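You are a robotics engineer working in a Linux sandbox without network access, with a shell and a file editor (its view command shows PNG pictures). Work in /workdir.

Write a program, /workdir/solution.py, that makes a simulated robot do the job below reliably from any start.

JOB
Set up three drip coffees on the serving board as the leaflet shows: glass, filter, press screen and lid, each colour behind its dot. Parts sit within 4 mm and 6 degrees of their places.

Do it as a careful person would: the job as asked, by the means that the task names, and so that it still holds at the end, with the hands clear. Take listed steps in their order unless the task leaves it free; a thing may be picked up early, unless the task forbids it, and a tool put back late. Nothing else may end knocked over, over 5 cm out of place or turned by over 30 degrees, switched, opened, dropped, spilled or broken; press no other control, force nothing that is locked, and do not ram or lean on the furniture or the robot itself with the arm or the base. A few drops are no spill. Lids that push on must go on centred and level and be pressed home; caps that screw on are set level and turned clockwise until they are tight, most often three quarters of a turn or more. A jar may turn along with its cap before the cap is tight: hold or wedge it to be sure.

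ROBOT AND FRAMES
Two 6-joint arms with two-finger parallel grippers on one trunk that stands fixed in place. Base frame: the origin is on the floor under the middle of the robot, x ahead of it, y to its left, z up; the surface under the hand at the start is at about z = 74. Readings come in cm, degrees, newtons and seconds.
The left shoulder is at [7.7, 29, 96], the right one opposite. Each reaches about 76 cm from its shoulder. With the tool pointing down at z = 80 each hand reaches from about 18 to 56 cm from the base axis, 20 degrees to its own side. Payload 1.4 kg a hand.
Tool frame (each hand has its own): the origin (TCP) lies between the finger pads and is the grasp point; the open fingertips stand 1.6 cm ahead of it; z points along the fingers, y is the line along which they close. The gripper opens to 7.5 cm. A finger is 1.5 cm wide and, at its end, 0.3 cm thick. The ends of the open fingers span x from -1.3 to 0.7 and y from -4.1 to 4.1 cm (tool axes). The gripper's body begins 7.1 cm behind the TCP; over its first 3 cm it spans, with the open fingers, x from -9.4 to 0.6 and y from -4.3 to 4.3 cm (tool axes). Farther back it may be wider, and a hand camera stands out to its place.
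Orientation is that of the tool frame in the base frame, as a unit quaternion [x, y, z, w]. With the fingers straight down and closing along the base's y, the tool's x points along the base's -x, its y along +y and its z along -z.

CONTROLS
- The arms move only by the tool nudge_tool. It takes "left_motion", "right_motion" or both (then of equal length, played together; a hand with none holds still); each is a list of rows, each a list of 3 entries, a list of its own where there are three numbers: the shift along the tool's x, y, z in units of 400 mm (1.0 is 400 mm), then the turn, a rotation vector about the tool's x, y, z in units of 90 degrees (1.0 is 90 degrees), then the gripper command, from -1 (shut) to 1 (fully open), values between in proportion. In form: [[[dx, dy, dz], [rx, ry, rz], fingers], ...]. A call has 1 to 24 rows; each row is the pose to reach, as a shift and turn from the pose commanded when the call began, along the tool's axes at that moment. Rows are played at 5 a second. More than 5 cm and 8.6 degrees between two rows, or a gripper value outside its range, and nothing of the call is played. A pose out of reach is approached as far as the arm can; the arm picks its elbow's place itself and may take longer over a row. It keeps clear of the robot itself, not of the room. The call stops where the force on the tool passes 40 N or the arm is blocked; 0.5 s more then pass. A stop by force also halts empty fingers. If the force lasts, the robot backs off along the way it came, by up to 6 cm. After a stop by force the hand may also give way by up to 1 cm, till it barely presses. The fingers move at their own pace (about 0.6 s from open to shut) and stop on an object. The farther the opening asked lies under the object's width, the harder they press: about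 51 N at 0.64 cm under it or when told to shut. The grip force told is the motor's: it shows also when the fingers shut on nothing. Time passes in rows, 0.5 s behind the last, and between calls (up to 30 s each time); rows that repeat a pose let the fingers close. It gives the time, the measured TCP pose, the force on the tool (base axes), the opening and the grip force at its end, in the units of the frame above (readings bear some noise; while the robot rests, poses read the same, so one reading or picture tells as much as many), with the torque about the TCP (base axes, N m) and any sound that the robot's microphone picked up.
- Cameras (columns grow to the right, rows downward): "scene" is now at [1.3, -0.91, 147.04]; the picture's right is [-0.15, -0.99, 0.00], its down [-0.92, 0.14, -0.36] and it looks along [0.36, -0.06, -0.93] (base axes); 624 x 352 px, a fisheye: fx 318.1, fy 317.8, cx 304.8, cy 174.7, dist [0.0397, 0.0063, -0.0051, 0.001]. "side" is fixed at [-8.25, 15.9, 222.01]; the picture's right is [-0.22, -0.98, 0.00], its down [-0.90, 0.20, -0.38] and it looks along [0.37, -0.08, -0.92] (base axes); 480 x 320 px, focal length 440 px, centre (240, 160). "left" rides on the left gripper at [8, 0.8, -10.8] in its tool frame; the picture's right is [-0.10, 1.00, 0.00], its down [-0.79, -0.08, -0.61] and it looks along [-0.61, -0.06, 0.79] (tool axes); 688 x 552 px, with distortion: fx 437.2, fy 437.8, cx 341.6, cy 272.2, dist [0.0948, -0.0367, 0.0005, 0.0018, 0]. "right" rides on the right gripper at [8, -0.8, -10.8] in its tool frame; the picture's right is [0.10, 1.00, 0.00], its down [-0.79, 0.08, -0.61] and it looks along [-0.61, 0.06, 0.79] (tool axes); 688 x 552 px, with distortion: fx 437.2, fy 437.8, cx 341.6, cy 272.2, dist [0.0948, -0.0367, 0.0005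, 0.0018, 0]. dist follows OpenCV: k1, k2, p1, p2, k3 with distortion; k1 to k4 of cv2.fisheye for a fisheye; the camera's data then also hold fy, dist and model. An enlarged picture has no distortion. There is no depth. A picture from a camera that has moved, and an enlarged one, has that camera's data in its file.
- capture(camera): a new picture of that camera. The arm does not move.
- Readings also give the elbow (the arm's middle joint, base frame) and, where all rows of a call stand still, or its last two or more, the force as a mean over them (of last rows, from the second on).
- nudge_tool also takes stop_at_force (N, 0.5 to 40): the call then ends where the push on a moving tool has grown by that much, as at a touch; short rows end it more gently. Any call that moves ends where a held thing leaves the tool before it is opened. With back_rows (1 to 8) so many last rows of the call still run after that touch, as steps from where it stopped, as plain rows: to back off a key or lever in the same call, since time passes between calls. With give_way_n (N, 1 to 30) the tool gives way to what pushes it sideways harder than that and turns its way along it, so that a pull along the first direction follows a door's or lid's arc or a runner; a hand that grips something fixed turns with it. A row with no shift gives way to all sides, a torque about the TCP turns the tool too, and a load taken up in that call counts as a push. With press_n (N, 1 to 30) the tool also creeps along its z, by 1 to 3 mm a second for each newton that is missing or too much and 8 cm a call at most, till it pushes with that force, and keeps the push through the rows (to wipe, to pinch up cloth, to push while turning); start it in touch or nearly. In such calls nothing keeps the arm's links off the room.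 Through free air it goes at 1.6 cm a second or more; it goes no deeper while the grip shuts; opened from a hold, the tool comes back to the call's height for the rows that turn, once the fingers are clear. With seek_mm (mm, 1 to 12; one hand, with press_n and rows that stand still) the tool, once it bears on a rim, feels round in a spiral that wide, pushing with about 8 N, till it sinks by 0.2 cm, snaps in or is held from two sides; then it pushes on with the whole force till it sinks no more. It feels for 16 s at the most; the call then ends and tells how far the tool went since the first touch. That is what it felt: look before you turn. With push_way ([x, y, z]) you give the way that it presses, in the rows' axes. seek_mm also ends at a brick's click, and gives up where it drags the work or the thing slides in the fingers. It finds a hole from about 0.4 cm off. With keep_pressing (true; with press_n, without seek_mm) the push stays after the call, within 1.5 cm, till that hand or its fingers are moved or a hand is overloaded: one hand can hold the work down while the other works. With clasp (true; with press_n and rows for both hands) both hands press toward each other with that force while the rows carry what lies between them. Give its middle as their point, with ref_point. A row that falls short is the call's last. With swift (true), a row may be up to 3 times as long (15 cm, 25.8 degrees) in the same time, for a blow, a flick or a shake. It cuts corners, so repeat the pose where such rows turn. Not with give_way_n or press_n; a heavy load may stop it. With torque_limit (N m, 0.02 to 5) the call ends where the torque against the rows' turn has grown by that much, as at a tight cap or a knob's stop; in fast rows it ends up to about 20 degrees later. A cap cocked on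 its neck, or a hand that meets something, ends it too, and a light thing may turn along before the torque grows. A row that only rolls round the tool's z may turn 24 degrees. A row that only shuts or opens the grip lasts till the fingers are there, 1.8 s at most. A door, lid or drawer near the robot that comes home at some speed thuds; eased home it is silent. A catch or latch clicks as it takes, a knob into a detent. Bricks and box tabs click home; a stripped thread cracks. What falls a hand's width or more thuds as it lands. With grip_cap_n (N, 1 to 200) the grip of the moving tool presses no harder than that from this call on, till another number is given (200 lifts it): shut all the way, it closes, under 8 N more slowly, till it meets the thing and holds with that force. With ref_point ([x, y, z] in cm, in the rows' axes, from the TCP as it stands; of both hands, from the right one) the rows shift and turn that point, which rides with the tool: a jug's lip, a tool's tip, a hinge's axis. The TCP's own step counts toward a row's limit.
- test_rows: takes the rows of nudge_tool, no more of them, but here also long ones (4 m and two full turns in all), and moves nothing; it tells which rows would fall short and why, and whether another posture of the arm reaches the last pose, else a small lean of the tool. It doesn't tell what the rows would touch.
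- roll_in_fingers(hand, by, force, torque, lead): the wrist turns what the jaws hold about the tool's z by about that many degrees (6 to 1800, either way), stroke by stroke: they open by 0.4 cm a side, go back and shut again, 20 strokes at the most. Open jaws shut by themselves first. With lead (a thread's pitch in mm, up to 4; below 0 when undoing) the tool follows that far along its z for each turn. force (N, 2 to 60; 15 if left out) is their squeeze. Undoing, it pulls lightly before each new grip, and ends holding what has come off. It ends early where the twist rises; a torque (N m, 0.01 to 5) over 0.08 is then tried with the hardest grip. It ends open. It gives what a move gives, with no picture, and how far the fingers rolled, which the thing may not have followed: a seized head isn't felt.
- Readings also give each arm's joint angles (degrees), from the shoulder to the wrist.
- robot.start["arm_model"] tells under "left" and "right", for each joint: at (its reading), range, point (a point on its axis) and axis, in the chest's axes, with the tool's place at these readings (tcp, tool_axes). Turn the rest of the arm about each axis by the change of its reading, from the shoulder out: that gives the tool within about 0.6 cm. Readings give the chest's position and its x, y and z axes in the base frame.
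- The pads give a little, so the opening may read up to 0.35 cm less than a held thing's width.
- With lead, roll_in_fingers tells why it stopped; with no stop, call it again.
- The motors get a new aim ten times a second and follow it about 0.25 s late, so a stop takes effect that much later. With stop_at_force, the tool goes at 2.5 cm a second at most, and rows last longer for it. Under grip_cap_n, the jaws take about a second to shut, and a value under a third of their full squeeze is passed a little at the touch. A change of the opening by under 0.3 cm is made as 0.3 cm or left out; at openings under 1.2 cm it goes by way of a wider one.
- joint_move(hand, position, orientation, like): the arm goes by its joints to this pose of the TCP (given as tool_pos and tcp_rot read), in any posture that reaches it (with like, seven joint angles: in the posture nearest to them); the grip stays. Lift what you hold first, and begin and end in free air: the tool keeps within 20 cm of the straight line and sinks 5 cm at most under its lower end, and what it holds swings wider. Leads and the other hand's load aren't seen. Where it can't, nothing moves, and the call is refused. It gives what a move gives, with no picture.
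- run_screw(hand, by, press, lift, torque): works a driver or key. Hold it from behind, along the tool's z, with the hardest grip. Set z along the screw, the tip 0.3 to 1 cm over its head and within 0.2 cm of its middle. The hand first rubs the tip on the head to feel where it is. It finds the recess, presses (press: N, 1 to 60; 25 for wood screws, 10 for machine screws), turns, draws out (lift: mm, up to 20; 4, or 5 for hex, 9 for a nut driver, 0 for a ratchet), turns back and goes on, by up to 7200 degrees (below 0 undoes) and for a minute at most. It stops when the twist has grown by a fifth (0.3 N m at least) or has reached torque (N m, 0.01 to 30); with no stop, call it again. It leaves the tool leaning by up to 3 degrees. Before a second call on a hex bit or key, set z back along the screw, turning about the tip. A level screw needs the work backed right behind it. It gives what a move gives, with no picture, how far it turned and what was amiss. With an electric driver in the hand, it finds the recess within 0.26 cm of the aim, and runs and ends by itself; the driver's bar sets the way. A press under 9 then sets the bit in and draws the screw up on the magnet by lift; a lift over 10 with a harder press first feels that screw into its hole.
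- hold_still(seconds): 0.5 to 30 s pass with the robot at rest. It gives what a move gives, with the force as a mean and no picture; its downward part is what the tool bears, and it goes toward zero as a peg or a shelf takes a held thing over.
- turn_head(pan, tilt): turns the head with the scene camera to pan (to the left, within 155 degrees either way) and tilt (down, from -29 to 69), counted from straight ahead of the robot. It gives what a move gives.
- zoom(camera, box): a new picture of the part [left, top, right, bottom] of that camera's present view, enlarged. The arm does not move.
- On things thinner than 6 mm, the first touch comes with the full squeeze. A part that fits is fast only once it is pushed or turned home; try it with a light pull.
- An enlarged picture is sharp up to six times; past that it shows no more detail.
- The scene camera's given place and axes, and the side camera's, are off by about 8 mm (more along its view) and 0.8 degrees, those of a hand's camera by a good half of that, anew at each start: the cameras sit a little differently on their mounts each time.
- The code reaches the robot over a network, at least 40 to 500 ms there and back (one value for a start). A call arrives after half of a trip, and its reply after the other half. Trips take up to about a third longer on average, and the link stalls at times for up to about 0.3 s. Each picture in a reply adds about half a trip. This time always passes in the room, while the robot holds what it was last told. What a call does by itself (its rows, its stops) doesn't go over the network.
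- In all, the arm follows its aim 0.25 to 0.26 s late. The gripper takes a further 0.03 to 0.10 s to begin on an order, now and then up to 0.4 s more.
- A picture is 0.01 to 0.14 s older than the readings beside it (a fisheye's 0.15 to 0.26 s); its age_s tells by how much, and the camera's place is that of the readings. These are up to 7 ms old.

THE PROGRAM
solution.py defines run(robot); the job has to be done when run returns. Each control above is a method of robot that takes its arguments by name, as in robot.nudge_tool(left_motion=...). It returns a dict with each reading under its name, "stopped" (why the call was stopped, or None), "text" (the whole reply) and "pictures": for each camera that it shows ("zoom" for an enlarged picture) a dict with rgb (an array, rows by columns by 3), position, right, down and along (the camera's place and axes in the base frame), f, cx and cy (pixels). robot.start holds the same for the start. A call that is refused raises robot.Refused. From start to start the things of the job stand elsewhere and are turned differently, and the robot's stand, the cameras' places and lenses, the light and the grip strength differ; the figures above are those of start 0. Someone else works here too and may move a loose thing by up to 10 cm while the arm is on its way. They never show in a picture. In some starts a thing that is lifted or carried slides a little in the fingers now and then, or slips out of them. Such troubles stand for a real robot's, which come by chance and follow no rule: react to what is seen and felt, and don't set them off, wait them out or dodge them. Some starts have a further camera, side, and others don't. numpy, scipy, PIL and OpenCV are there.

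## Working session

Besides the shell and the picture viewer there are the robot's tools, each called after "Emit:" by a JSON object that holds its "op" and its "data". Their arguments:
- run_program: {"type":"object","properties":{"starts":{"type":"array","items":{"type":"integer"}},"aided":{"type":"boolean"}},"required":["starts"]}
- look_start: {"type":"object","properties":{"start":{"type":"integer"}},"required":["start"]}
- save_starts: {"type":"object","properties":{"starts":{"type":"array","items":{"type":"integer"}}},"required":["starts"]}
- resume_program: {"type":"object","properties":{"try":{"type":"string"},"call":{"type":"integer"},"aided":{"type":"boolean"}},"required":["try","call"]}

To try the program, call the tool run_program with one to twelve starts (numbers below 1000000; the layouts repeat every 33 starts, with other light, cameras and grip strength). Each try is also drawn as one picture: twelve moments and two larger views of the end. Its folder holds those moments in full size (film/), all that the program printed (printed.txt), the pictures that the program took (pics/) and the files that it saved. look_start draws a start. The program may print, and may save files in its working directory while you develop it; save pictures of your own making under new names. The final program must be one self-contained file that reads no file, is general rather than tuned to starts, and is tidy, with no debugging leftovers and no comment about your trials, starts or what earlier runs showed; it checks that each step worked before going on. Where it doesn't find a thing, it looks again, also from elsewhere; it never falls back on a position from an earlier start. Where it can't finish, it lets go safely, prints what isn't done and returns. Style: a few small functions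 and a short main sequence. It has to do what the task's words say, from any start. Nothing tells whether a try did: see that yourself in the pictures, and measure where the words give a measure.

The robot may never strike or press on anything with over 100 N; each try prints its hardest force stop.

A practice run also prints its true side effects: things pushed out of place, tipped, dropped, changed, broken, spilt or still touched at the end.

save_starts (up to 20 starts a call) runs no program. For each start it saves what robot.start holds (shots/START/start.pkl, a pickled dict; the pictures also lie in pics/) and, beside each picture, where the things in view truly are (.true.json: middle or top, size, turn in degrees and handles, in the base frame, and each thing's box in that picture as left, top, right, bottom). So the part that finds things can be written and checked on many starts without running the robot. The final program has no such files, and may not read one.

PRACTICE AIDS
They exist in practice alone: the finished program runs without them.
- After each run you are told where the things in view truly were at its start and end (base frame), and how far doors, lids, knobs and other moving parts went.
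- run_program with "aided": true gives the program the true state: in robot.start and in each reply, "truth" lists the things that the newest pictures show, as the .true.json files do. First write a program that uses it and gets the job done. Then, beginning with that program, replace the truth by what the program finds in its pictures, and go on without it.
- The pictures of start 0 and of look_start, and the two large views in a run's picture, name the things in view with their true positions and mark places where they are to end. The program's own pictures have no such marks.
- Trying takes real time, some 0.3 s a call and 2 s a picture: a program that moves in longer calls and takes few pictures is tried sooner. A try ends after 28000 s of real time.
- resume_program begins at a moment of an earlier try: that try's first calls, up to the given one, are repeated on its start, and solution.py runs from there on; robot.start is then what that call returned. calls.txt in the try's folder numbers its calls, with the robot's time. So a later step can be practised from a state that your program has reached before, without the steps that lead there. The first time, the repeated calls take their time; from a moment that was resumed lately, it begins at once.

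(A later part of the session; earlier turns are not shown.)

Emit:
{"op": "run_program", "data": {"starts": [5,10,30,1,3,4,6,7]}}

```text
start 5: the program ran to its end; ended at 1572 s after 1716 calls; force stops 0; side effects: none; picture: runs/011_start5/film.png
truly, at the start (base frame, cm): coffee glass middle [40.2, 15.8, 77.8], turned -125.0 degrees; coffee filter middle [38.9, 50.8, 76.9], turned -64.0 degrees; press screen middle [49.0, -13.7, 75.6], turned 84.0 degrees; filter lid middle [51.3, -40.5, 75.4], turned -99.0 degrees; coffee glass middle [65.0, 28.8, 77.8], turned -84.0 degrees; coffee filter middle [55.0, 41.4, 76.9], turned -101.0 degrees; press screen middle [65.1, -17.6, 75.6], turned -91.0 degrees; filter lid middle [67.8, -27.8, 75.4], turned -93.0 degrees; coffee glass middle [53.6, 31.1, 77.8], turned -100.0 degrees; coffee filter middle [72.6, 48.5, 76.9], turned -27.0 degrees; press screen middle [40.3, -24.0, 75.6], turned -89.0 degrees; filter lid middle [50.8, -28.6, 75.4], turned 10.0 degrees
truly, at the end (base frame, cm): coffee glass middle [54.7, -3.5, 79.0], turned -151.0 degrees; coffee filter middle [54.9, 17.4, 85.0], turned -109.0 degrees; press screen middle [54.9, 7.1, 86.1], turned 92.0 degrees; filter lid middle [54.9, 17.3, 88.7], turned -28.0 degrees; coffee glass middle [54.8, 17.5, 79.0], turned -94.0 degrees; coffee filter middle [54.8, 7.0, 85.0], turned -140.0 degrees; press screen middle [54.9, -3.6, 86.1], turned -76.0 degrees; filter lid middle [54.9, 7.0, 88.7], turned -45.0 degrees; coffee glass middle [54.7, 6.9, 79.0], turned -126.0 degrees; coffee filter middle [54.8, -3.5, 85.0], turned -97.0 degrees; press screen middle [55.0, 17.4, 86.1], turned -48.0 degrees; filter lid middle [54.8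, -3.5, 88.7], turned 35.0 degrees
Looking again: the glass cannot be lined up.
Looking again: the glass is not where it was.
Looking again: the filter has been moved.
Looking again: the screen has been moved.
Looking again: the right arm did not get there (stopped in row 8 (right hand): the held thing left the tool; the commanded pose is now the measured one).
calls 1716 pics 363 cpu 211

start 10: the program ran to its end; ended at 587 s after 327 calls; force stops 0; side effects: none; picture: runs/011_start10/film.png
truly, at the start (base frame, cm): coffee glass middle [41.9, 14.6, 77.8], turned 135.0 degrees; coffee filter middle [33.1, 29.1, 76.9], turned -94.0 degrees; press screen middle [37.0, -23.6, 75.6], turned -81.0 degrees; filter lid middle [45.1, -47.6, 75.4], turned -71.0 degrees; coffee glass middle [57.5, 12.8, 77.8], turned -170.0 degrees; coffee filter middle [55.1, 23.9, 76.9], turned -180.0 degrees; press screen middle [49.4, -28.5, 75.6], turned 125.0 degrees; filter lid middle [62.1, -41.6, 75.4], turned -126.0 degrees; coffee glass middle [45.7, 24.6, 77.8], turned -86.0 degrees; coffee filter middle [67.7, 30.9, 76.9], turned -83.0 degrees; press screen middle [32.3, -36.4, 75.6], turned 160.0 degrees; filter lid middle [63.3, -53.8, 75.4], turned -110.0 degrees; serving board middle [48.7, -8.0, 75.1], turned -90.0 degrees
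truly, at the end (base frame, cm): coffee glass middle [49.7, -18.5, 79.0], turned 100.0 degrees; coffee filter middle [49.8, 2.8, 85.0], turned -122.0 degrees; press screen middle [49.9, 2.9, 86.1], turned -51.0 degrees; filter lid middle [45.1, -47.6, 75.4], turned -71.0 degrees; coffee glass middle [49.7, 2.7, 79.0], turned 176.0 degrees; coffee filter middle [49.7, -7.9, 85.0], turned 143.0 degrees; press screen middle [50.0, -27.5, 75.6], turned 117.0 degrees; filter lid middle [62.1, -41.6, 75.4], turned -126.0 degrees; coffee glass middle [49.6, -7.9, 79.0], turned -120.0 degrees; coffee filter middle [49.9, -18.4, 85.0], turned -145.0 degrees; press screen middle [49.8, -7.8, 86.1], turned -163.0 degrees; filter lid middle [63.3, -53.8, 75.4], turned -110.0 degrees
Looking again: the filter cannot be lined up.
Looking again: the screen sits askew.
Looking again: the filter is not where it was.
Looking again: the filter is not where it was.
Not done: [('lid', 'red'), ('screen', ''), ('lid', 'yellow'), ('screen', ''), ('lid', 'blue')]
calls 327 pics 104 cpu 85

start 30: the program ran to its end; ended at 259 s after 151 calls; force stops 0; side effects: none; picture: runs/011_start30/film.png
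truly, at the start (base frame, cm): coffee glass middle [37.2, 12.0, 77.8], turned -94.0 degrees; coffee filter middle [39.9, 33.2, 76.9], turned -119.0 degrees; press screen middle [41.7, -25.5, 75.6], turned -109.0 degrees; filter lid middle [38.7, -40.5, 75.4], turned -83.0 degrees; coffee glass middle [61.1, 18.7, 77.8], turned -80.0 degrees; coffee filter middle [65.3, 28.9, 76.9], turned -106.0 degrees; press screen middle [54.3, -24.9, 75.6], turned -92.0 degrees; filter lid middle [66.2, -33.3, 75.4], turned -16.0 degrees; coffee glass middle [38.9, 20.5, 77.8], turned -92.0 degrees; coffee filter middle [58.2, 46.3, 76.9], turned -63.0 degrees; press screen middle [49.6, -31.7, 75.6], turned 165.0 degrees; filter lid middle [52.1, -49.7, 75.4], turned -55.0 degrees
truly, at the end (base frame, cm): coffee glass middle [54.8, -13.3, 79.0], turned -125.0 degrees; coffee filter middle [54.7, 7.6, 85.0], turned -150.0 degrees; press screen middle [41.7, -25.5, 75.6], turned -109.0 degrees; filter lid middle [38.7, -40.5, 75.4], turned -83.0 degrees; coffee glass middle [54.8, 7.5, 79.0], turned -93.0 degrees; coffee filter middle [54.9, -3.0, 85.0], turned -141.0 degrees; press screen middle [54.3, -24.9, 75.6], turned -92.0 degrees; filter lid middle [66.2, -33.3, 75.4], turned -16.0 degrees; coffee glass middle [54.9, -2.9, 79.0], turned -111.0 degrees; coffee filter middle [54.7, -13.4, 85.0], turned -118.0 degrees; press screen middle [49.6, -31.7, 75.6], turned 165.0 degrees; filter lid middle [52.1, -49.7, 75.4], turned -55.0 degrees
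Looking again: the filter sits askew.
Looking again: no filter is found within reach.
Looking again: no filter is found within reach.
Not done: [('screen', ''), ('lid', 'red'), ('filter', 'yellow'), ('screen', ''), ('lid', 'yellow'), ('screen', ''), ('lid', 'blue')]
calls 151 pics 57 cpu 59

start 1: the program ran to its end; ended at 551 s after 276 calls; force stops 0; side effects: none; picture: runs/011_start1/film.png
truly, at the start (base frame, cm): coffee glass middle [34.2, 16.7, 77.8], turned -77.0 degrees; coffee filter middle [31.5, 44.2, 76.9], turned -75.0 degrees; press screen middle [33.7, -7.5, 75.6], turned -137.0 degrees; filter lid middle [36.1, -37.3, 75.4], turned -92.0 degrees; coffee glass middle [49.6, 24.1, 77.8], turned -122.0 degrees; coffee filter middle [61.6, 35.5, 76.9], turned -80.0 degrees; press screen middle [44.0, -18.1, 75.6], turned -77.0 degrees; filter lid middle [47.2, -30.5, 75.4], turned -78.0 degrees; coffee glass middle [39.3, 30.6, 77.8], turned -90.0 degrees; coffee filter middle [47.5, 46.7, 76.9], turned -100.0 degrees; press screen middle [35.5, -29.1, 75.6], turned -79.0 degrees; filter lid middle [48.2, -40.2, 75.4], turned 30.0 degrees; serving board middle [48.7, 2.0, 75.1], turned -90.0 degrees; leaflet middle [74.0, -0.5, 87.3], turned -77.0 degrees
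truly, at the end (base frame, cm): coffee glass middle [49.7, -8.5, 79.0], turned -107.0 degrees; coffee filter middle [50.0, 12.6, 85.0], turned -127.0 degrees; press screen middle [50.1, 12.8, 86.1], turned -105.0 degrees; filter lid middle [50.0, 12.7, 88.7], turned -35.0 degrees; coffee glass middle [49.9, 12.6, 79.0], turned -136.0 degrees; coffee filter middle [49.7, 1.8, 85.0], turned -118.0 degrees; press screen middle [49.5, -8.4, 86.1], turned -68.0 degrees; filter lid middle [49.8, 1.8, 88.7], turned -40.0 degrees; coffee glass middle [49.6, 1.9, 79.0], turned -121.0 degrees; coffee filter middle [49.6, -8.4, 85.0], turned -175.0 degrees; press screen middle [49.8, 2.0, 86.1], turned -44.0 degrees; filter lid middle [49.5, -8.4, 88.7], turned 69.0 degrees
Looking again: the filter has been moved.
Looking again: the filter has been moved.
calls 276 pics 100 cpu 81

start 3: the program ran to its end; ended at 503 s after 293 calls; force stops 0; side effects: none; picture: runs/011_start3/film.png
truly, at the start (base frame, cm): coffee glass middle [35.2, 15.9, 77.8], turned -51.0 degrees; coffee filter middle [42.2, 44.5, 76.9], turned -83.0 degrees; press screen middle [33.1, -19.7, 75.6], turned -71.0 degrees; filter lid middle [43.1, -34.3, 75.4], turned -115.0 degrees; coffee glass middle [53.1, 23.6, 77.8], turned -90.0 degrees; coffee filter middle [55.3, 34.4, 76.9], turned -36.0 degrees; press screen middle [60.6, -22.2, 75.6], turned -109.0 degrees; filter lid middle [54.2, -33.2, 75.4], turned -100.0 degrees; coffee glass middle [40.4, 34.3, 77.8], turned 21.0 degrees; coffee filter middle [55.4, 47.2, 76.9], turned -68.0 degrees; press screen middle [46.5, -26.1, 75.6], turned -78.0 degrees; filter lid middle [50.0, -45.1, 75.4], turned -129.0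 degrees; serving board middle [48.7, 2.0, 75.1], turned -90.0 degrees; leaflet middle [78.0, 14.7, 87.3], turned -108.0 degrees
truly, at the end (base frame, cm): coffee glass middle [49.8, -8.4, 79.0], turned -92.0 degrees; coffee filter middle [49.7, 12.7, 85.0], turned -125.0 degrees; press screen middle [49.7, 12.7, 86.1], turned -38.0 degrees; filter lid middle [49.6, 12.8, 88.7], turned -65.0 degrees; coffee glass middle [49.5, 12.6, 79.0], turned -105.0 degrees; coffee filter middle [49.6, 2.1, 85.0], turned -74.0 degrees; press screen middle [50.0, -8.4, 86.1], turned -91.0 degrees; filter lid middle [49.6, 2.2, 88.7], turned -59.0 degrees; coffee glass middle [49.8, 2.2, 79.0], turned -19.0 degrees; coffee filter middle [49.9, -8.4, 85.0], turned -152.0 degrees; press screen middle [49.7, 2.3, 86.1], turned -43.0 degrees; filter lid middle [50.0, -8.4, 88.7], turned -83.0 degrees
Looking again: the glass is not where it was.
Looking again: the glass has been moved.
calls 293 pics 101 cpu 88

start 4: the program ran to its end; ended at 275 s after 157 calls; force stops 0; side effects: none; picture: runs/011_start4/film.png
truly, at the start (base frame, cm): coffee glass middle [31.4, 21.2, 77.8], turned -108.0 degrees; coffee filter middle [45.6, 45.0, 76.9], turned -98.0 degrees; press screen middle [32.8, -20.9, 75.6], turned -94.0 degrees; filter lid middle [45.3, -28.3, 75.4], turned -69.0 degrees; coffee glass middle [47.8, 22.9, 77.8], turned -73.0 degrees; coffee filter middle [53.6, 33.9, 76.9], turned -98.0 degrees; press screen middle [61.1, -16.8, 75.6], turned 112.0 degrees; filter lid middle [67.8, -28.5, 75.4], turned -80.0 degrees; coffee glass middle [38.8, 32.0, 77.8], turned -72.0 degrees; coffee filter middle [65.7, 44.8, 76.9], turned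 -80.0 degrees; press screen middle [36.9, -29.9, 75.6], turned -72.0 degrees; filter lid middle [45.1, -38.3, 75.4], turned -86.0 degrees; serving board middle [48.7, 2.0, 75.1], turned -90.0 degrees
truly, at the end (base frame, cm): coffee glass middle [49.8, -8.4, 79.0], turned -146.0 degrees; coffee filter middle [49.8, 12.7, 85.0], turned -143.0 degrees; press screen middle [32.8, -20.9, 75.6], turned -94.0 degrees; filter lid middle [45.3, -28.3, 75.4], turned -69.0 degrees; coffee glass middle [49.8, 12.6, 79.0], turned -85.0 degrees; coffee filter middle [49.7, 1.9, 85.0], turned -137.0 degrees; press screen middle [61.1, -16.8, 75.6], turned 112.0 degrees; filter lid middle [67.8, -28.5, 75.4], turned -80.0 degrees; coffee glass middle [49.8, 1.8, 79.0], turned -116.0 degrees; coffee filter middle [49.8, -8.5, 85.0], turned -134.0 degrees; press screen middle [36.9, -29.9, 75.6], turned -72.0 degrees; filter lid middle [45.1, -38.3, 75.4], turned -86.0 degrees
Looking again: the glass is not where it was.
Looking again: the filter sits askew.
Looking again: no filter is found within reach.
Looking again: no filter is found within reach.
Not done: [('filter', 'red'), ('screen', ''), ('lid', 'red'), ('screen', ''), ('lid', 'yellow'), ('screen', ''), ('lid', 'blue')]
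calls 157 pics 61 cpu 73

start 6: the program ran to its end; ended at 496 s after 263 calls; force stops 0; side effects: none; picture: runs/011_start6/film.png
truly, at the start (base frame, cm): coffee glass middle [36.2, 12.2, 77.8], turned -109.0 degrees; coffee filter middle [39.4, 35.6, 76.9], turned -99.0 degrees; press screen middle [36.6, -11.5, 75.6], turned -119.0 degrees; filter lid middle [34.5, -46.2, 75.4], turned -122.0 degrees; coffee glass middle [50.4, 18.5, 77.8], turned 142.0 degrees; coffee filter middle [58.6, 30.3, 76.9], turned -22.0 degrees; press screen middle [62.2, -29.3, 75.6], turned -75.0 degrees; filter lid middle [45.3, -37.8, 75.4], turned -100.0 degrees; coffee glass middle [34.0, 22.1, 77.8], turned -56.0 degrees; coffee filter middle [53.4, 44.5, 76.9], turned -121.0 degrees; press screen middle [44.4, -23.8, 75.6], turned -126.0 degrees; filter lid middle [53.7, -48.8, 75.4], turned -127.0 degrees; serving board middle [48.7, -3.0, 75.1], turned -90.0 degrees
truly, at the end (base frame, cm): coffee glass middle [49.9, -13.6, 79.0], turned -146.0 degrees; coffee filter middle [49.9, 7.6, 85.0], turned -138.0 degrees; press screen middle [50.1, 7.6, 86.1], turned -93.0 degrees; filter lid middle [50.0, 7.7, 88.7], turned -51.0 degrees; coffee glass middle [49.8, 7.5, 79.0], turned 130.0 degrees; coffee filter middle [49.6, -3.0, 85.0], turned -60.0 degrees; press screen middle [50.0, -13.6, 86.1], turned -55.0 degrees; filter lid middle [49.8, -3.0, 88.7], turned -59.0 degrees; coffee glass middle [49.7, -3.1, 79.0], turned -82.0 degrees; coffee filter middle [49.9, -13.7, 85.0], turned -172.0 degrees; press screen middle [49.7, -2.9, 86.1], turned -103.0 degrees; filter lid middle [50.1, -13.7, 88.7], turned -86.0 degrees
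Looking again: the screen is not where it was.
calls 263 pics 94 cpu 71

start 7: the program ran to its end; ended at 583 s after 363 calls; force stops 0; side effects: none; picture: runs/011_start7/film.png
truly, at the start (base frame, cm): coffee glass middle [40.0, 25.2, 77.8], turned -179.0 degrees; coffee filter middle [46.2, 33.9, 76.9], turned -86.0 degrees; press screen middle [38.9, -19.0, 75.6], turned 177.0 degrees; filter lid middle [32.1, -32.5, 75.4], turned -78.0 degrees; coffee glass middle [53.7, 23.6, 77.8], turned -93.0 degrees; coffee filter middle [64.9, 34.2, 76.9], turned -83.0 degrees; press screen middle [61.2, -21.3, 75.6], turned -123.0 degrees; filter lid middle [51.4, -29.9, 75.4], turned -92.0 degrees; coffee glass middle [34.6, 37.4, 77.8], turned 79.0 degrees; coffee filter middle [59.6, 48.8, 76.9], turned -113.0 degrees; press screen middle [53.5, -18.5, 75.6], turned -88.0 degrees; filter lid middle [49.0, -42.1, 75.4], turned -150.0 degrees; serving board middle [48.7, 2.0, 75.1], turned -90.0 degrees
truly, at the end (base frame, cm): coffee glass middle [49.8, 1.9, 79.0], turned 157.0 degrees; coffee filter middle [49.5, 12.4, 85.0], turned -113.0 degrees; press screen middle [49.6, 12.2, 86.1], turned -147.0 degrees; filter lid middle [49.5, 12.4, 88.7], turned -24.0 degrees; coffee glass middle [49.6, 12.5, 79.0], turned -107.0 degrees; coffee filter middle [49.7, 1.8, 85.0], turned -134.0 degrees; press screen middle [49.6, 1.8, 86.1], turned -96.0 degrees; filter lid middle [49.7, 1.7, 88.7], turned -55.0 degrees; coffee glass middle [49.5, -8.5, 79.0], turned 22.0 degrees; coffee filter middle [49.4, -8.4, 85.0], turned -175.0 degrees; press screen middle [49.5, -8.4, 86.1], turned -78.0 degrees; filter lid middle [49.3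, -8.5, 88.7], turned -109.0 degrees
Looking again: the glass does not go into its place.
calls 363 pics 115 cpu 84
```

```bash
cd /workdir && grep -E "TAKE|PUT|release|placed|PRINT|SHORT" runs/011_start5/out.txt | awk '{c++; if (c<70) print}' ; grep -c TAKE runs/011_start5/out.txt
```

```text
TAKE right glass  [40.06 16.11 73.99] tilt 27 head 54
PUT [54.57 -3.16 75.2 ] head 29
  at release [0.02 0.01 0.01] [ 0.1  0.2 -0. ]
  placed [ 0.05  0.03 -0.05] [-0. -0. -0.]
TAKE left glass  [53.47 31.4  74.  ] tilt 27 head 2
PUT [54.57  7.34 75.2 ] head -25
  at release [-0.01 -0.05  0.01] [-0.   0.1 -0. ]
  placed [ 0.03 -0.04 -0.04] [ 0.1  0.2 -0. ]
TAKE left glass  [64.88 29.1  74.  ] tilt 30 head -1
PUT [54.58 17.84 75.2 ] head -14
PRINT Looking again: the glass cannot be lined up.
TAKE left glass  [68.92 29.23 74.  ] tilt 39 head -1
PRINT Looking again: the glass is not where it was.
TAKE left glass  [70.48 35.44 74.  ] tilt 42 head 5
PUT [54.58 17.84 75.2 ] head -14
  at release [0.02 0.04 0.11] [-0.2 -0.5  0. ]
  placed [ 0.16 -0.03 -0.04] [-0.1 -0.1 -0. ]
TAKE left filter yellow [54.88 41.78 74.  ] tilt 27 head 14
PUT [54.57  7.34 82.1 ] head -25
  at release [-0.1   0.12  0.15] [-0.1 -0.  -0. ]
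  placed [ 0.17 -0.04 -0.1 ] [-0.5 -0.3 -0. ]
TAKE left filter red [38.84 51.19 74.  ] tilt 27 head 33
PUT [54.58 17.84 82.1 ] head -14
  at release [ 0.05 -0.   -0.01] [-0.  -0.3  0. ]
  placed [ 0.16  0.   -0.04] [ 0.3  0.3 -0. ]
TAKE left filter blue [72.56 48.92 74.  ] tilt 54 head 16
PUT [34.  0. 74.] head -47
  at release [-0.07 -0.27  0.12] [ 0.1  0.3 -0. ]
173 t290 l rows 8 [28.48  1.27 82.35] F [ 2.2 -1.5 -2.8] gap 7.49 0.1  SHORT 
  placed [-1.29 -0.05  0.15] [-0.7  1.5  0. ]
TAKE right filter blue [34.  0. 74.] tilt 27 head 47
PRINT Looking again: the filter has been moved.
TAKE left filter blue [31.81 -1.01 74.  ] tilt 21 head -50
PUT [34. 14. 74.] head -30
  at release [0.08 0.01 0.04] [ 0.   0.2 -0. ]
  placed [-0.15 -0.14 -0.05] [ 0.4  0.6 -0. ]
TAKE left filter blue [34. 14. 74.] tilt 36 head -30
PUT [54.57 -3.16 82.1 ] head -58
  at release [ 0.07 -0.1   0.  ] [-0.  -0.3  0. ]
  placed [-0.02 -0.03 -0.02] [0.8 0.3 0. ]
TAKE left screen  [ 40.13 -23.61  74.  ] tilt 39 head -58
PUT [54.58 17.84 84.5 ] head -14
  at release [ 0.22 -0.01  0.  ] [ 0.3 -0.3  0. ]
  placed [ 0.22 -0.01  0.  ] [ 0.3 -0.3  0. ]
TAKE right screen  [ 64.83 -17.22  74.  ] tilt 39 head 12
PRINT Looking again: the screen has been moved.
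TAKE left screen  [ 48.76 -13.29  74.  ] tilt 36 head -33
PUT [54.57  7.34 84.5 ] head -25
  at release [ 0.08  0.08 -0.01] [-0.1 -0.9  0. ]
  placed [ 0.08  0.08 -0.01] [-0.1 -0.9  0. ]
TAKE right screen  [ 64.83 -17.22  74.  ] tilt 33 head 12
PUT [54.57 -3.16 84.5 ] head 29
  at release [ 0.06 -0.05  0.01] [-0.5  0.3 -0. ]
  placed [-0.06 -0.19 -0.03] [-2.   0.6 -0. ]
TAKE right lid yellow [ 67.64 -27.36  74.  ] tilt 42 head -10
PUT [54.57  7.34 87.2 ] head 38
  at release [0.1  0.08 0.07] [-0.3 -0.2 -0. ]
  placed [0.07 0.07 0.12] [-0.1 -0.3  0. ]
TAKE right lid blue [ 50.58 -28.25  74.  ] tilt 30 head 2
PUT [54.57 -3.16 87.2 ] head 29
  at release [0.04 0.04 0.09] [ 0.2 -0.7  0. ]
  placed [0.05 0.05 0.06] [-0.2 -0.2  0. ]
TAKE right lid red [ 51.08 -40.08  74.  ] tilt 27 head -13
PUT [34.  0. 74.] head 47
  at release [0.06 0.02 0.03] [-0.2 -0.2  0. ]
  placed [-0.07  0.11 -0.23] [ 0.2 -0.1  0. ]
TAKE right lid red [34.  0. 74.] tilt 27 head 47
PUT [34. 14. 74.] head 58
  at release [ 0.13 -0.11  0.07] [ 0.4  0.4 -0. ]
56
```

```bash
cd /workdir && grep -E "TAKE|PUT|release|placed|PRINT|probe|SHORT" runs/011_start10/out.txt
```

```text
  probe glass  0.22 [0.43 0.03 4.84] 
  probe glass  0.20 [0.33 0.04 3.26] 
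  probe glass  0.22 [0.39 0.03 3.47] 
TAKE right glass  [41.37 14.7  74.  ] tilt 27 head 52
PUT [ 49.24 -18.42  75.2 ] head 15
  at release [-0.04 -0.03  0.14] [ 0.2 -0.5 -0. ]
  placed [ 0.11  0.02 -0.03] [0.1 0.  0. ]
TAKE left glass  [45.12 24.66 74.  ] tilt 30 head -8
PUT [49.19 -7.92 75.2 ] head -41
  at release [0.23 0.   0.16] [-0.3 -0.7 -0. ]
  placed [ 0.15  0.13 -0.02] [ 0.1 -0.  -0. ]
TAKE left glass  [56.96 12.89 74.  ] tilt 27 head -19
PUT [49.15  2.58 75.2 ] head -32
  at release [0.01 0.28 0.3 ] [-0.3 -0.7 -0. ]
  placed [ 0.03  0.21 -0.02] [0.1 0.  0. ]
  probe glass  0.75 [ 0.18 -0.08  0.35] 
  probe filter red 0.13 [ 0.37 -0.03  2.06] 
  probe glass  0.75 [ 0.23 -0.08  0.37] 
  probe filter yellow 0.22 [0.95 0.07 9.99] 
  probe glass  0.78 [ 0.04 -0.04  0.38] 
  probe filter blue 0.15 [ 1.05 -0.07  8.86] 
TAKE left filter blue [67.05 31.07 74.  ] tilt 48 head -11
PUT [ 49.24 -18.42  82.1 ] head -48
  at release [ 0.42 -0.33 -0.26] [-0.5 -0.6 -0. ]
PRINT Looking again: the filter cannot be lined up.
  probe glass  0.75 [ 0.19 -0.08  0.37] 
  probe filter red 0.22 [ 1.27  0.07 10.05] 
  probe glass  0.75 [ 0.24 -0.09  0.26] 
  probe filter yellow 0.13 [ 0.23 -0.01  3.43] 
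  probe glass  0.79 [ 0.04 -0.03  0.44] 
  probe filter blue 0.19 [1.09 0.07 6.23] 
TAKE left filter yellow [54.48 24.   74.  ] tilt 33 head -7
PUT [49.19 -7.92 82.1 ] head -41
  at release [-0.18  0.28  0.42] [-0.2 -1.1 -0. ]
  at release [-0.02  0.19  0.34] [ 0.7 -0.2 -0. ]
  placed [ 0.12 -0.1  -0.22] [-0.1 -1.3 -0. ]
TAKE left filter red [32.49 29.13 74.  ] tilt 27 head -2
PUT [49.15  2.58 82.1 ] head -32
  at release [0.12 0.04 0.28] [-0.  -0.7 -0. ]
  placed [-0.13  0.09 -0.23] [ 0.1 -0.7 -0. ]
TAKE left filter blue [66.96 30.87 74.  ] tilt 39 head 1
PUT [34.  0. 74.] head -47
  at release [-0.07  0.12  0.3 ] [ 0.2  0.8 -0. ]
  placed [-0.21  0.11 -0.1 ] [ 0.1  0.1 -0. ]
TAKE left filter blue [34.  0. 74.] tilt 45 head -47
PUT [ 49.24 -18.42  82.1 ] head -60
  at release [ 0.11  0.08 -0.  ] [ 0.  -0.4 -0. ]
  placed [0.2  0.   0.02] [ 0.8 -0.1 -0. ]
  probe filter red 0.54 [ 0.34 -0.14  0.34] red
  probe screen  0.31 [ 1.12 -0.06  0.86] 
  probe filter yellow 0.62 [0.24 0.09 1.63] yellow
  probe screen  0.42 [0.2  0.02 2.44] 
  probe filter blue 0.61 [ 0.32 -0.15  0.73] blue
  probe screen  0.38 [ 0.31 -0.    2.82] 
TAKE right screen  [ 36.52 -23.51  74.  ] tilt 30 head 12
PUT [49.15  2.58 84.5 ] head 37
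  at release [-0.07  0.03  0.14] [0.2 0.1 0. ]
  placed [0.01 0.06 0.06] [ 0.5 -0.6 -0. ]
TAKE right screen  [ 31.87 -36.26  74.  ] tilt 27 head -14
PUT [49.19 -7.92 84.5 ] head 27
  at release [0.15 0.04 0.01] [ 0.3 -0.9 -0. ]
  placed [ 0.41  0.21 -0.13] [ 0.5 -1.5 -0. ]
PRINT Looking again: the screen sits askew.
  probe screen  0.55 [0.52 0.01 0.54] 
  probe lid red 0.52 [ 0.27 -0.08  5.39] red
  probe filter yellow 0.58 [0.23 0.01 1.62] yellow
  probe screen  0.50 [0.41 0.   1.11] 
  probe filter blue 0.60 [ 0.32 -0.15  0.73] blue
  probe screen  0.39 [ 0.17 -0.01  0.35] 
TAKE right screen  [ 48.86 -28.31  74.  ] tilt 39 head 38
PUT [49.19 -7.92 84.5 ] head 27
PRINT Looking again: the filter is not where it was.
  probe screen  0.52 [0.51 0.01 0.6 ] 
  probe lid red 0.39 [ 0.52 -0.1   7.1 ] red
  probe filter yellow 0.58 [0.22 0.04 1.65] yellow
  probe screen  0.58 [ 0.31 -0.02  1.41] 
  probe filter blue 0.60 [ 0.32 -0.15  0.75] blue
  probe screen  0.44 [0.13 0.07 3.97] 
TAKE right screen  [ 48.73 -28.06  74.  ] tilt 39 head 39
PUT [49.19 -7.92 84.5 ] head 27
PRINT Looking again: the filter is not where it was.
  probe screen  0.53 [0.49 0.02 0.89] 
  probe lid red 0.52 [ 0.26 -0.08  4.82] red
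  probe filter yellow 0.59 [0.24 0.03 1.72] yellow
  probe screen  0.58 [ 0.28 -0.02  1.14] 
  probe filter blue 0.60 [ 0.32 -0.15  0.73] blue
  probe screen  0.41 [ 0.15 -0.01  0.43] 
PRINT Not done: [('lid', 'red'), ('screen', ''), ('lid', 'yellow'), ('screen', ''), ('lid', 'blue')]
```

```bash
cd /workdir && cat dev/lib.py dev/show.py; for s in 30 4 1 3 6 7; do echo == $s; grep -E "TAKE|PUT|release|placed|PRINT|SHORT" runs/011_start$s/out.txt | cut -c1-110 | awk '/TAKE/{printf "\n%s",$0; next} /PUT/{printf " >%s",$2$3$4$5; next} /PRINT|SHORT/{printf "\n   %s",$0; next} {gsub(/ +/," "); printf " |%s",$0}' | sed 's/at release//g; s/placed/P/g' ; echo; done
```

```text
import sys,glob;sys.path.insert(0,'/workdir/dev')
from tools import *
for _f in sorted(glob.glob('/workdir/src/[0-8]*.py')): exec(compile(open(_f).read(),_f,'exec'),globals())
def truth0(s):
    T={}
    for f in glob.glob(f'/workdir/shots/{s%33}/pics/*.true.json'):
        for t in json.load(open(f))['things']: T[(t['name'].split()[-1],tuple(t['centre']))]=t
    return T
def overlay(view,things,others=(),out=400,pad=15,flip=True):
    e=view.outline(things,others);u=view.pixels(e[:,:3]);u=u[view.shows(e[:,:3])]
    if len(u)==0:u=np.array([[0,0],[600,500]])
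    m=(u.max(0)+u.min(0))/2
    return crop(view.picture['rgb'],*m,np.ptp(u,axis=0).max()/2+pad,out,u,flip)
def loadrun(d):
    if not os.path.exists(d): d=sorted(glob.glob(f'/workdir/runs/{int(d):03d}_*'))[0]
    D=pickle.load(open(d+'/log.pkl','rb'));D['dir']=d;return D
def getpic(D,i):
    p=D['pics'][i];return dict(p,rgb=cv2.imdecode(p['rgb'],1))
def getfit(D,i):
    f=D['fits'][i];v=View(getpic(D,f['pic']),f['pose'].copy());v.free=np.unpackbits(f['free'])[:v.free.size].reshape(v.free.shape)
    return v,[Thing(*t) for t in f['things']],[Thing(*t) for t in f['others']],f
def showfit(D,i,m=None,scale=0.75,full=True):
    v,T,O,f=getfit(D,i);m=f['match'][0] if m is None else m
    T=[t.moved(m) for t in T];flip='dist' in v.picture
    if not full: im=overlay(v,T,O,flip=flip)
    else:
        e=v.outline(T,O);u=v.pixels(e[:,:3])[v.shows(e[:,:3])];im=v.picture['rgb'][:,:,::-1].copy()
        im[v.free==0]=im[v.free==0]*0.6+[50,0,50]
        for p in u: cv2.circle(im,(int(p[0]*16),int(p[1]*16)),18,(0,255,0),-1,cv2.LINE_AA,4)
        im=cv2.resize(im[::-1,::-1] if flip else im,None,fx=scale,fy=scale,interpolation=cv2.INTER_AREA)
    cv2.putText(im,f"{i} {f['who']} {f['match'][1]:.2f}",(3,14),0,0.5,(0,0,255),1);return im
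exec(open('/workdir/dev/lib.py').read())
D=loadrun(sys.argv[1]);cols=int(sys.argv[2]);full=sys.argv[3]!='c'
mont([showfit(D,int(i),scale=float(sys.argv[3]) if full else 1,full=full) for i in sys.argv[4:]],cols,'/workdir/tmp/m.png')
== 30

TAKE right glass  [37.33 11.83 73.99] tilt 27 head 53 >[54.65-13.7775.2 |  [0.09 0.17 0.17] [ 0.8 -1.5 0. ] | P [ 0.11 0.17 -0.03] [-0.1 0. -0. ]
TAKE left glass  [39.05 20.29 73.99] tilt 33 head -16 >[54.7-3.2775.2] |  [0.18 0.1 0.11] [-0.1 -1.1 0. ] | P [ 0.21 0.06 -0.02] [-0. -0. 0.]
TAKE left glass  [61.2  18.35 74.  ] tilt 27 head -12 >[54.747.2375.2] |  [0.13 0.02 0.33] [-1.2 -2.2 0. ] | P [ 0.2 -0.03 -0.07] [-0.1 -0.1 0. ]
TAKE left filter blue [58.37 45.99 74.  ] tilt 48 head 17 >[54.65-13.7782.1 |  [ 0.02 -0.08 0.11] [1.2 0.9 0. ] | P [ 0.01 -0.12 0.11] [2. 0.7 0. ]
TAKE left filter yellow [65.36 28.52 74.  ] tilt 33 head -1 >[54.7-3.2782.1] |  [ 0.06 -0.01 -0.02] [-0.6 -0.9 0. ] | P [ 0.39 -0.24 -0.22] [-0.2 -1. 0. ]
   PRINT Looking again: the filter sits askew.
TAKE left filter red [40.07 32.93 74.  ] tilt 27 head 5 >[54.747.2382.1] |  [ 0.07 -0.02 -0.02] [-0.7 -0.2 -0. ] | P [-0.04 0.03 -0.07] [0.3 0.2 0. ]
   PRINT Looking again: no filter is found within reach.
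   PRINT Looking again: no filter is found within reach.
   PRINT Not done: [('screen', ''), ('lid', 'red'), ('filter', 'yellow'), ('screen', ''), ('lid', 'yellow'), ('sc
== 4

TAKE right glass  [30.67 21.36 74.  ] tilt 27 head 64 >[49.29-8.275.2] |  [0.12 0.07 0.02] [ 0.2 -0.5 -0. ] | P [ 0.15 0.09 -0.03] [-0. -0. -0.]
TAKE left glass  [38.01 32.21 74.  ] tilt 27 head 4
   PRINT Looking again: the glass is not where it was.
TAKE left glass  [31.53 37.41 74.  ] tilt 27 head 16 >[49.182.375.2] |  [ 0.07 -0.11 0.29] [-0.2 -0.1 -0. ] | P [ 0.08 -0.12 -0.02] [0.1 0.1 0. ]
TAKE left glass  [47.12 23.16 74.  ] tilt 27 head -9 >[49.0712.875.2] |  [0.11 0.12 0.19] [-1.2 -2.5 -0. ] | P [ 0.13 0.1 -0.05] [-0.1 -0. -0. ]
TAKE left filter blue [64.67 45.22 74.  ] tilt 33 head 15 >[49.29-8.282.1] |  [0.19 0.01 0.43] [ 0.4 -0.6 -0. ] |  [ 0.05 -0.2 -0.01] [0.8 0.2 0. ] | P [ 0.1 -0.29 -0.07] [1.5 0.6 0. ]
TAKE left filter yellow [52.78 34.26 74.  ] tilt 27 head 5 >[49.182.382.1] |  [ 0.08 -0.1 0.06] [ 0.1 -0.1 -0. ] | P [ 0.17 -0.15 -0.02] [-0.1 0.2 0. ]
TAKE left filter red [44.67 45.22 74.  ] tilt 27 head 21 >[49.0712.882.1] |  [ 0.21 -0.07 -0.11] [ 0.6 -0.5 -0. ] | P [ 0.37 -0.13 -0.35] [-0.2 -1.2 -0. ]
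   PRINT Looking again: the filter sits askew.
   PRINT Looking again: no filter is found within reach.
   PRINT Looking again: no filter is found within reach.
   PRINT Not done: [('filter', 'red'), ('screen', ''), ('lid', 'red'), ('screen', ''), ('lid', 'yellow'), ('scree
== 1

TAKE right glass  [34.8  15.96 74.  ] tilt 27 head 58 >[50.14-9.2675.2] |  [-0.04 -0.01 0.2 ] [ 1.1 -2. -0. ] | P [ 0.05 0.04 -0.05] [ 0. -0.1 -0. ]
TAKE left glass  [39.91 29.85 73.99] tilt 27 head -0 >[50.171.2475.2] |  [-0.06 -0.06 0.06] [-0.2 -0.6 -0. ] | P [-0.04 -0.08 -0.03] [ 0. -0.1 -0. ]
TAKE left glass  [50.18 23.33 74.  ] tilt 27 head -9 >[50.1911.7475.2] |  [ 0.18 0.1 -0.02] [-0.1 -0.1 -0. ] | P [ 0.25 0.06 -0.07] [-0.1 -0.2 -0. ]
TAKE left filter blue [48.12 45.98 74.  ] tilt 30 head 33 >[50.14-9.2682.1] |  [ 0.02 -0.02 0.01] [-0.3 -0.2 -0. ] | P [-0.12 0.11 -0.04] [0.3 0.7 0. ]
TAKE left filter yellow [62.14 34.67 74.  ] tilt 27 head 5
   PRINT Looking again: the filter has been moved.
TAKE left filter yellow [62.14 34.67 74.  ] tilt 27 head 5 >[50.171.2482.1] |  [-0.02 -0.01 0.06] [-0.3 -0.7 -0. ] | P [ 0.17 -0.16 -0.08] [-0.3 -0.1 -0. ]
TAKE left filter red [32.1  43.51 74.  ] tilt 27 head 27
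   PRINT Looking again: the filter has been moved.
TAKE left filter red [32.09 43.5  74.  ] tilt 27 head 27 >[50.1911.7482.1] |  [-0.12 -0.08 -0.25] [-0.3 -0.5 -0. ] | P [ 0.09 0.02 -0.06] [0.1 0.3 0. ]
TAKE left screen  [34.12 -8.17 74.  ] tilt 27 head -54 >[50.1911.7484.5] |  [0.02 0.15 0.04] [-0.8 -1.1 -0. ] | P [ 0.11 0.15 -0.04] [ 0.5 -1. -0. ]
TAKE right screen  [ 35.85 -29.76  74.  ] tilt 30 head 0 >[50.171.2484.5] |  [-0.08 -0.02 0.17] [ 0.1 -0. 0. ] | P [ 0.16 0.18 -0.07] [-0.3 -0.3 -0. ]
TAKE right screen  [ 44.41 -18.8   74.  ] tilt 27 head 16 >[50.14-9.2684.5] |  [-0.24 -0.02 0.17] [ 0.3 -1. -0. ] | P [-0.18 -0.01 0.06] [ 0. -0.1 -0. ]
TAKE right lid red [ 36.44 -37.99  74.  ] tilt 42 head -15 >[50.1911.7487.2] |  [-0.03 0.06 0.1 ] [-0.2 0.3 -0. ] | P [-0.02 0.07 0.1 ] [ 0. -0.1 -0. ]
TAKE right lid yellow [ 47.59 -31.19  74.  ] tilt 30 head -2 >[50.171.2487.2] |  [ 0.04 -0.03 0.3 ] [-0.4 0.7 0. ] | P [ 0.03 -0.04 0.18] [-0.9 -0.1 -0. ]
TAKE right lid blue [ 48.58 -40.94  74.  ] tilt 27 head -14 >[50.14-9.2687.2] |  [-0.05 -0.02 0.15] [ 0. -0.1 -0. ] | P [-0.05 -0.02 0.13] [-0.3 0.2 -0. ]
== 3

TAKE right glass  [34.53 15.19 74.  ] tilt 27 head 58
   PRINT Looking again: the glass is not where it was.
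TAKE right glass  [26.96 12.22 74.  ] tilt 24 head 64
   PRINT Looking again: the glass has been moved.
TAKE right glass  [26.96 12.23 74.  ] tilt 27 head 64 >[49.17-9.1375.2] |  [0.07 0.07 0.11] [ 0.2 -0.6 0. ] | P [ 0.12 0.1 -0.04] [ 0. -0.1 0. ]
TAKE left glass  [39.67 33.62 74.  ] tilt 27 head 6 >[49.11.3775.2] |  [0.07 0.19 0.11] [-0.5 -0.4 0. ] | P [ 0.09 0.18 -0.03] [ 0. 0.1 -0. ]
TAKE left glass  [52.33 22.93 74.  ] tilt 27 head -9 >[49.0411.8775.2] |  [-0.18 0.14 0.28] [-0.9 -1.9 0. ] | P [-0.12 0.11 -0.05] [ 0. -0.1 0. ]
TAKE left filter blue [54.47 46.53 74.  ] tilt 33 head 43 >[49.17-9.1382.1] |  [ 0.19 -0.03 0.22] [ 0.1 -0.3 0. ] | P [ 0.23 -0.15 -0.16] [1.1 0.2 0. ]
TAKE left filter yellow [54.53 33.77 74.  ] tilt 27 head 4 >[49.11.3782.1] |  [ 0.01 -0.02 0.11] [-0. -0.2 0. ] | P [ 0.18 -0.11 -0.29] [-0. -1.3 0. ]
TAKE left filter red [41.43 43.83 74.  ] tilt 27 head 21 >[49.0411.8782.1] |  [ 0.06 -0.1 0.25] [-0.2 -0.4 0. ] | P [-0.17 0.13 -0.1 ] [ 0.2 0.6 -0. ]
TAKE left screen  [ 32.54 -20.38  74.  ] tilt 27 head -62 >[49.0411.8784.5] |  [-0.14 0.14 0.11] [ 0.8 -0.4 0. ] | P [-0.04 0.08 0.02] [ 0.8 0.8 -0. ]
TAKE right screen  [ 45.98 -26.63  74.  ] tilt 27 head 5 >[49.11.3784.5] |  [0.01 0.1 0.02] [0.2 0.1 0. ] | P [ 0.22 0.31 -0.15] [ 1.1 -0.8 0. ]
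TAKE right screen  [ 60.07 -22.69  74.  ] tilt 27 head 8 >[49.17-9.1384.5] |  [ 0.13 -0. 0.09] [-0.1 -0.1 0. ] | P [ 0.12 -0.04 -0.01] [-1.5 -0.6 0. ]
TAKE right lid red [ 42.67 -34.89  74.  ] tilt 42 head -8 >[49.0411.8787.2] |  [-0.07 0.09 0.07] [ 0.3 -0.2 0. ] | P [-0.09 0.1 0.1 ] [ 0.1 -0.2 0. ]
TAKE right lid yellow [ 53.78 -33.74  74.  ] tilt 27 head -4 >[49.11.3787.2] |  [-0. 0.05 0.45] [ 0.1 -0.3 0. ] |  [-0.02 0.04 0.14] [ 0.3 -0.3 0. ] | P [-0.01 0.01 0.09] [ 0. 0.4 -0. ]
TAKE right lid blue [ 49.61 -45.7   74.  ] tilt 27 head -20 >[49.17-9.1387.2] |  [ 0.02 -0.04 0.13] [ 0.2 -0.8 0. ] | P [ 0.07 -0. 0.06] [ 0.1 -0.9 0. ]
== 6

TAKE right glass  [35.64 12.46 73.99] tilt 27 head 55 >[49.43-13.1375.2 |  [ 0.18 -0.13 0.26] [ 0.6 -0.7 0. ] | P [ 0.15 -0.09 -0.02] [-0.1 0.2 -0. ]
TAKE left glass  [33.34 22.31 73.99] tilt 27 head -16 >[49.3-2.6375.2] |  [-0.01 -0.02 0.16] [-0.2 -0.5 0. ] | P [ 0. -0.02 -0.02] [ 0.2 -0. -0. ]
TAKE left glass  [49.78 18.85 74.  ] tilt 27 head -14 >[49.177.8675.2] |  [0.13 0.04 0.21] [-0.1 -0.6 0. ] | P [ 0.14 0.03 -0.07] [ 0.1 0. -0. ]
TAKE left filter blue [52.47 44.91 74.  ] tilt 39 head 6 >[49.43-13.1382.1 |  [-0.15 0.03 0.26] [ 0.8 0.3 -0. ] | P [ 0.01 -0.25 0.08] [ 0.8 0.1 -0. ]
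TAKE left filter yellow [57.74 30.75 74.  ] tilt 27 head 1 >[49.3-2.6382.1] |  [0.06 0.01 0.04] [-0.1 -0.1 0. ] | P [ 0.09 -0.02 -0.14] [ 0.1 0.3 -0. ]
TAKE left filter red [38.56 35.84 74.  ] tilt 27 head 10 >[49.177.8682.1] |  [ 0.14 -0.06 -0.04] [ 0.1 -1. 0. ] | P [ 0.17 -0.03 -0.16] [ 0.2 0. -0. ]
TAKE left screen  [ 36.26 -11.18  74.  ] tilt 27 head -54 >[49.177.8684.5] |  [0.18 0.02 0.25] [ 0.4 -0.6 0. ] | P [ 0.28 -0.07 -0.03] [ 0.4 -1.2 0. ]
TAKE right screen  [ 62.03 -28.74  74.  ] tilt 27 head 1
   PRINT Looking again: the screen is not where it was.
TAKE right screen  [ 44.19 -23.48  74.  ] tilt 33 head 10 >[49.3-2.6384.5] |  [-0.03 -0. 0.29] [ 0.2 -0.3 0. ] | P [-0.16 -0.12 -0.02] [ 0.4 0.1 -0. ]
TAKE right screen  [ 70.89 -29.35  74.  ] tilt 48 head 1 >[49.43-13.1384.5 |  [0.07 0.06 0.04] [-0.1 -0.3 0. ] | P [0.07 0.06 0.04] [-0.1 -0.3 0. ]
TAKE right lid red [ 34.62 -45.98  74.  ] tilt 36 head -29 >[49.177.8687.2] |  [0.08 0.14 0.22] [-0.6 0.7 -0. ] | P [0.09 0.16 0.13] [-0.3 0.2 0. ]
TAKE right lid yellow [ 45.27 -37.49  74.  ] tilt 27 head -11 >[49.3-2.6387.2] |  [0.15 0.05 0.12] [-0.2 0. 0. ] | P [-0.1 -0.12 0.25] [-0.3 -0.3 0. ]
TAKE right lid blue [ 53.79 -48.35  74.  ] tilt 27 head -21 >[49.43-13.1387.2 |  [ 0.07 -0.04 0.1 ] [ 0.2 -1.2 0. ] | P [0.1 0.01 0.07] [-0.6 -1.1 0. ]
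== 7

TAKE left glass  [34.18 36.24 74.  ] tilt 30 head 12 >[49.06-9.775.2] |  [-0.12 0.02 0.13] [-1. -0.7 0. ] | P [-0.15 0.05 0. ] [-0.1 0.2 0. ]
TAKE left glass  [39.55 24.07 74.  ] tilt 27 head -10 >[49.110.875.2] |  [0.02 0.06 0.55] [-1.5 -1.9 0. ] |  [-0.02 -0.1 0.56] [-1.2 -1.7 0. ] |  [0.02 0.04 0.4 ] [-1.2 -2. 0. ]
   PRINT Looking again: the glass does not go into its place.
TAKE left glass  [39.55 23.97 74.  ] tilt 27 head -10 >[49.110.875.2] |  [ 0.06 -0.06 0.34] [-1.3 -1.9 0. ] | P [ 0.1 -0.08 -0.01] [ 0. -0. -0.]
TAKE left glass  [53.17 22.4  74.  ] tilt 27 head -9 >[49.1611.375.2] |  [-0.12 0.03 0.33] [-0.8 -1.9 0. ] | P [-0.08 -0.02 -0.06] [-0. -0.2 0. ]
TAKE left filter blue [59.19 47.49 74.  ] tilt 33 head 18 >[49.06-9.782.1] |  [ 0.01 -0.07 -0.1 ] [-0.7 0. 0. ] | P [ 0.04 -0.1 -0.23] [-0.2 0.6 0. ]
TAKE left filter yellow [64.46 32.86 74.  ] tilt 30 head 15 >[49.110.882.1] |  [-0.01 -0.13 0.23] [ 0.1 0.1 -0. ] | P [ 0.08 -0.14 -0.06] [-0.2 -0.4 0. ]
TAKE left filter red [45.82 32.79 74.  ] tilt 27 head 4 >[49.1611.382.1] |  [ 0.15 -0.22 -0.04] [-0. -0.1 0. ] | P [-0.23 -0.09 -0.07] [ 0.1 0.6 -0. ]
TAKE left screen  [ 38.11 -20.04  74.  ] tilt 30 head -57 >[49.1611.384.5] |  [ 0.06 -0.14 0.01] [ 0.1 -0.2 -0. ] | P [-0.1 -0.06 0.07] [ 0.9 0.5 -0. ]
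TAKE right screen  [ 60.42 -22.48  74.  ] tilt 27 head 8 >[49.110.884.5] |  [-0.26 -0.14 0.18] [ 0. 0.3 -0. ] | P [-0.12 -0. -0.02] [-0.4 0.4 0. ]
TAKE right screen  [ 52.78 -19.65  74.  ] tilt 27 head 12 >[49.06-9.784.5] |  [0.09 0.05 0.15] [-0.1 0.1 0. ] | P [ 0.04 0.08 -0.05] [ 0.3 2. -0. ]
TAKE right lid yellow [ 50.63 -31.11  74.  ] tilt 27 head -1 >[49.110.887.2] |  [-0.08 -0.06 0.25] [-0.6 0.2 0. ] | P [-0.05 -0.06 0.17] [-1. -0.1 0. ]
TAKE right lid blue [ 48.17 -43.26  74.  ] tilt 27 head -17 >[49.06-9.787.2] |  [-0.1 -0.05 0.17] [-0.3 -0.1 0. ] | P [-0.23 -0.09 0.12] [-0.1 0.4 0. ]
TAKE right lid red [ 31.32 -33.59  74.  ] tilt 24 head -8 >[34.0.74.]head |  [ 0.12 -0.06 0.08] [ 0.7 1.1 -0. ] | P [-0.01 -0.13 -0.28] [ 0.3 -0.1 0. ]
TAKE right lid red [34.  0. 74.] tilt 39 head 47 >[49.1611.387.2] |  [-0.03 -0.03 0.12] [-0.2 0.1 0. ] | P [-0.06 -0.03 0.12] [ 0.2 -0.5 -0. ]
```

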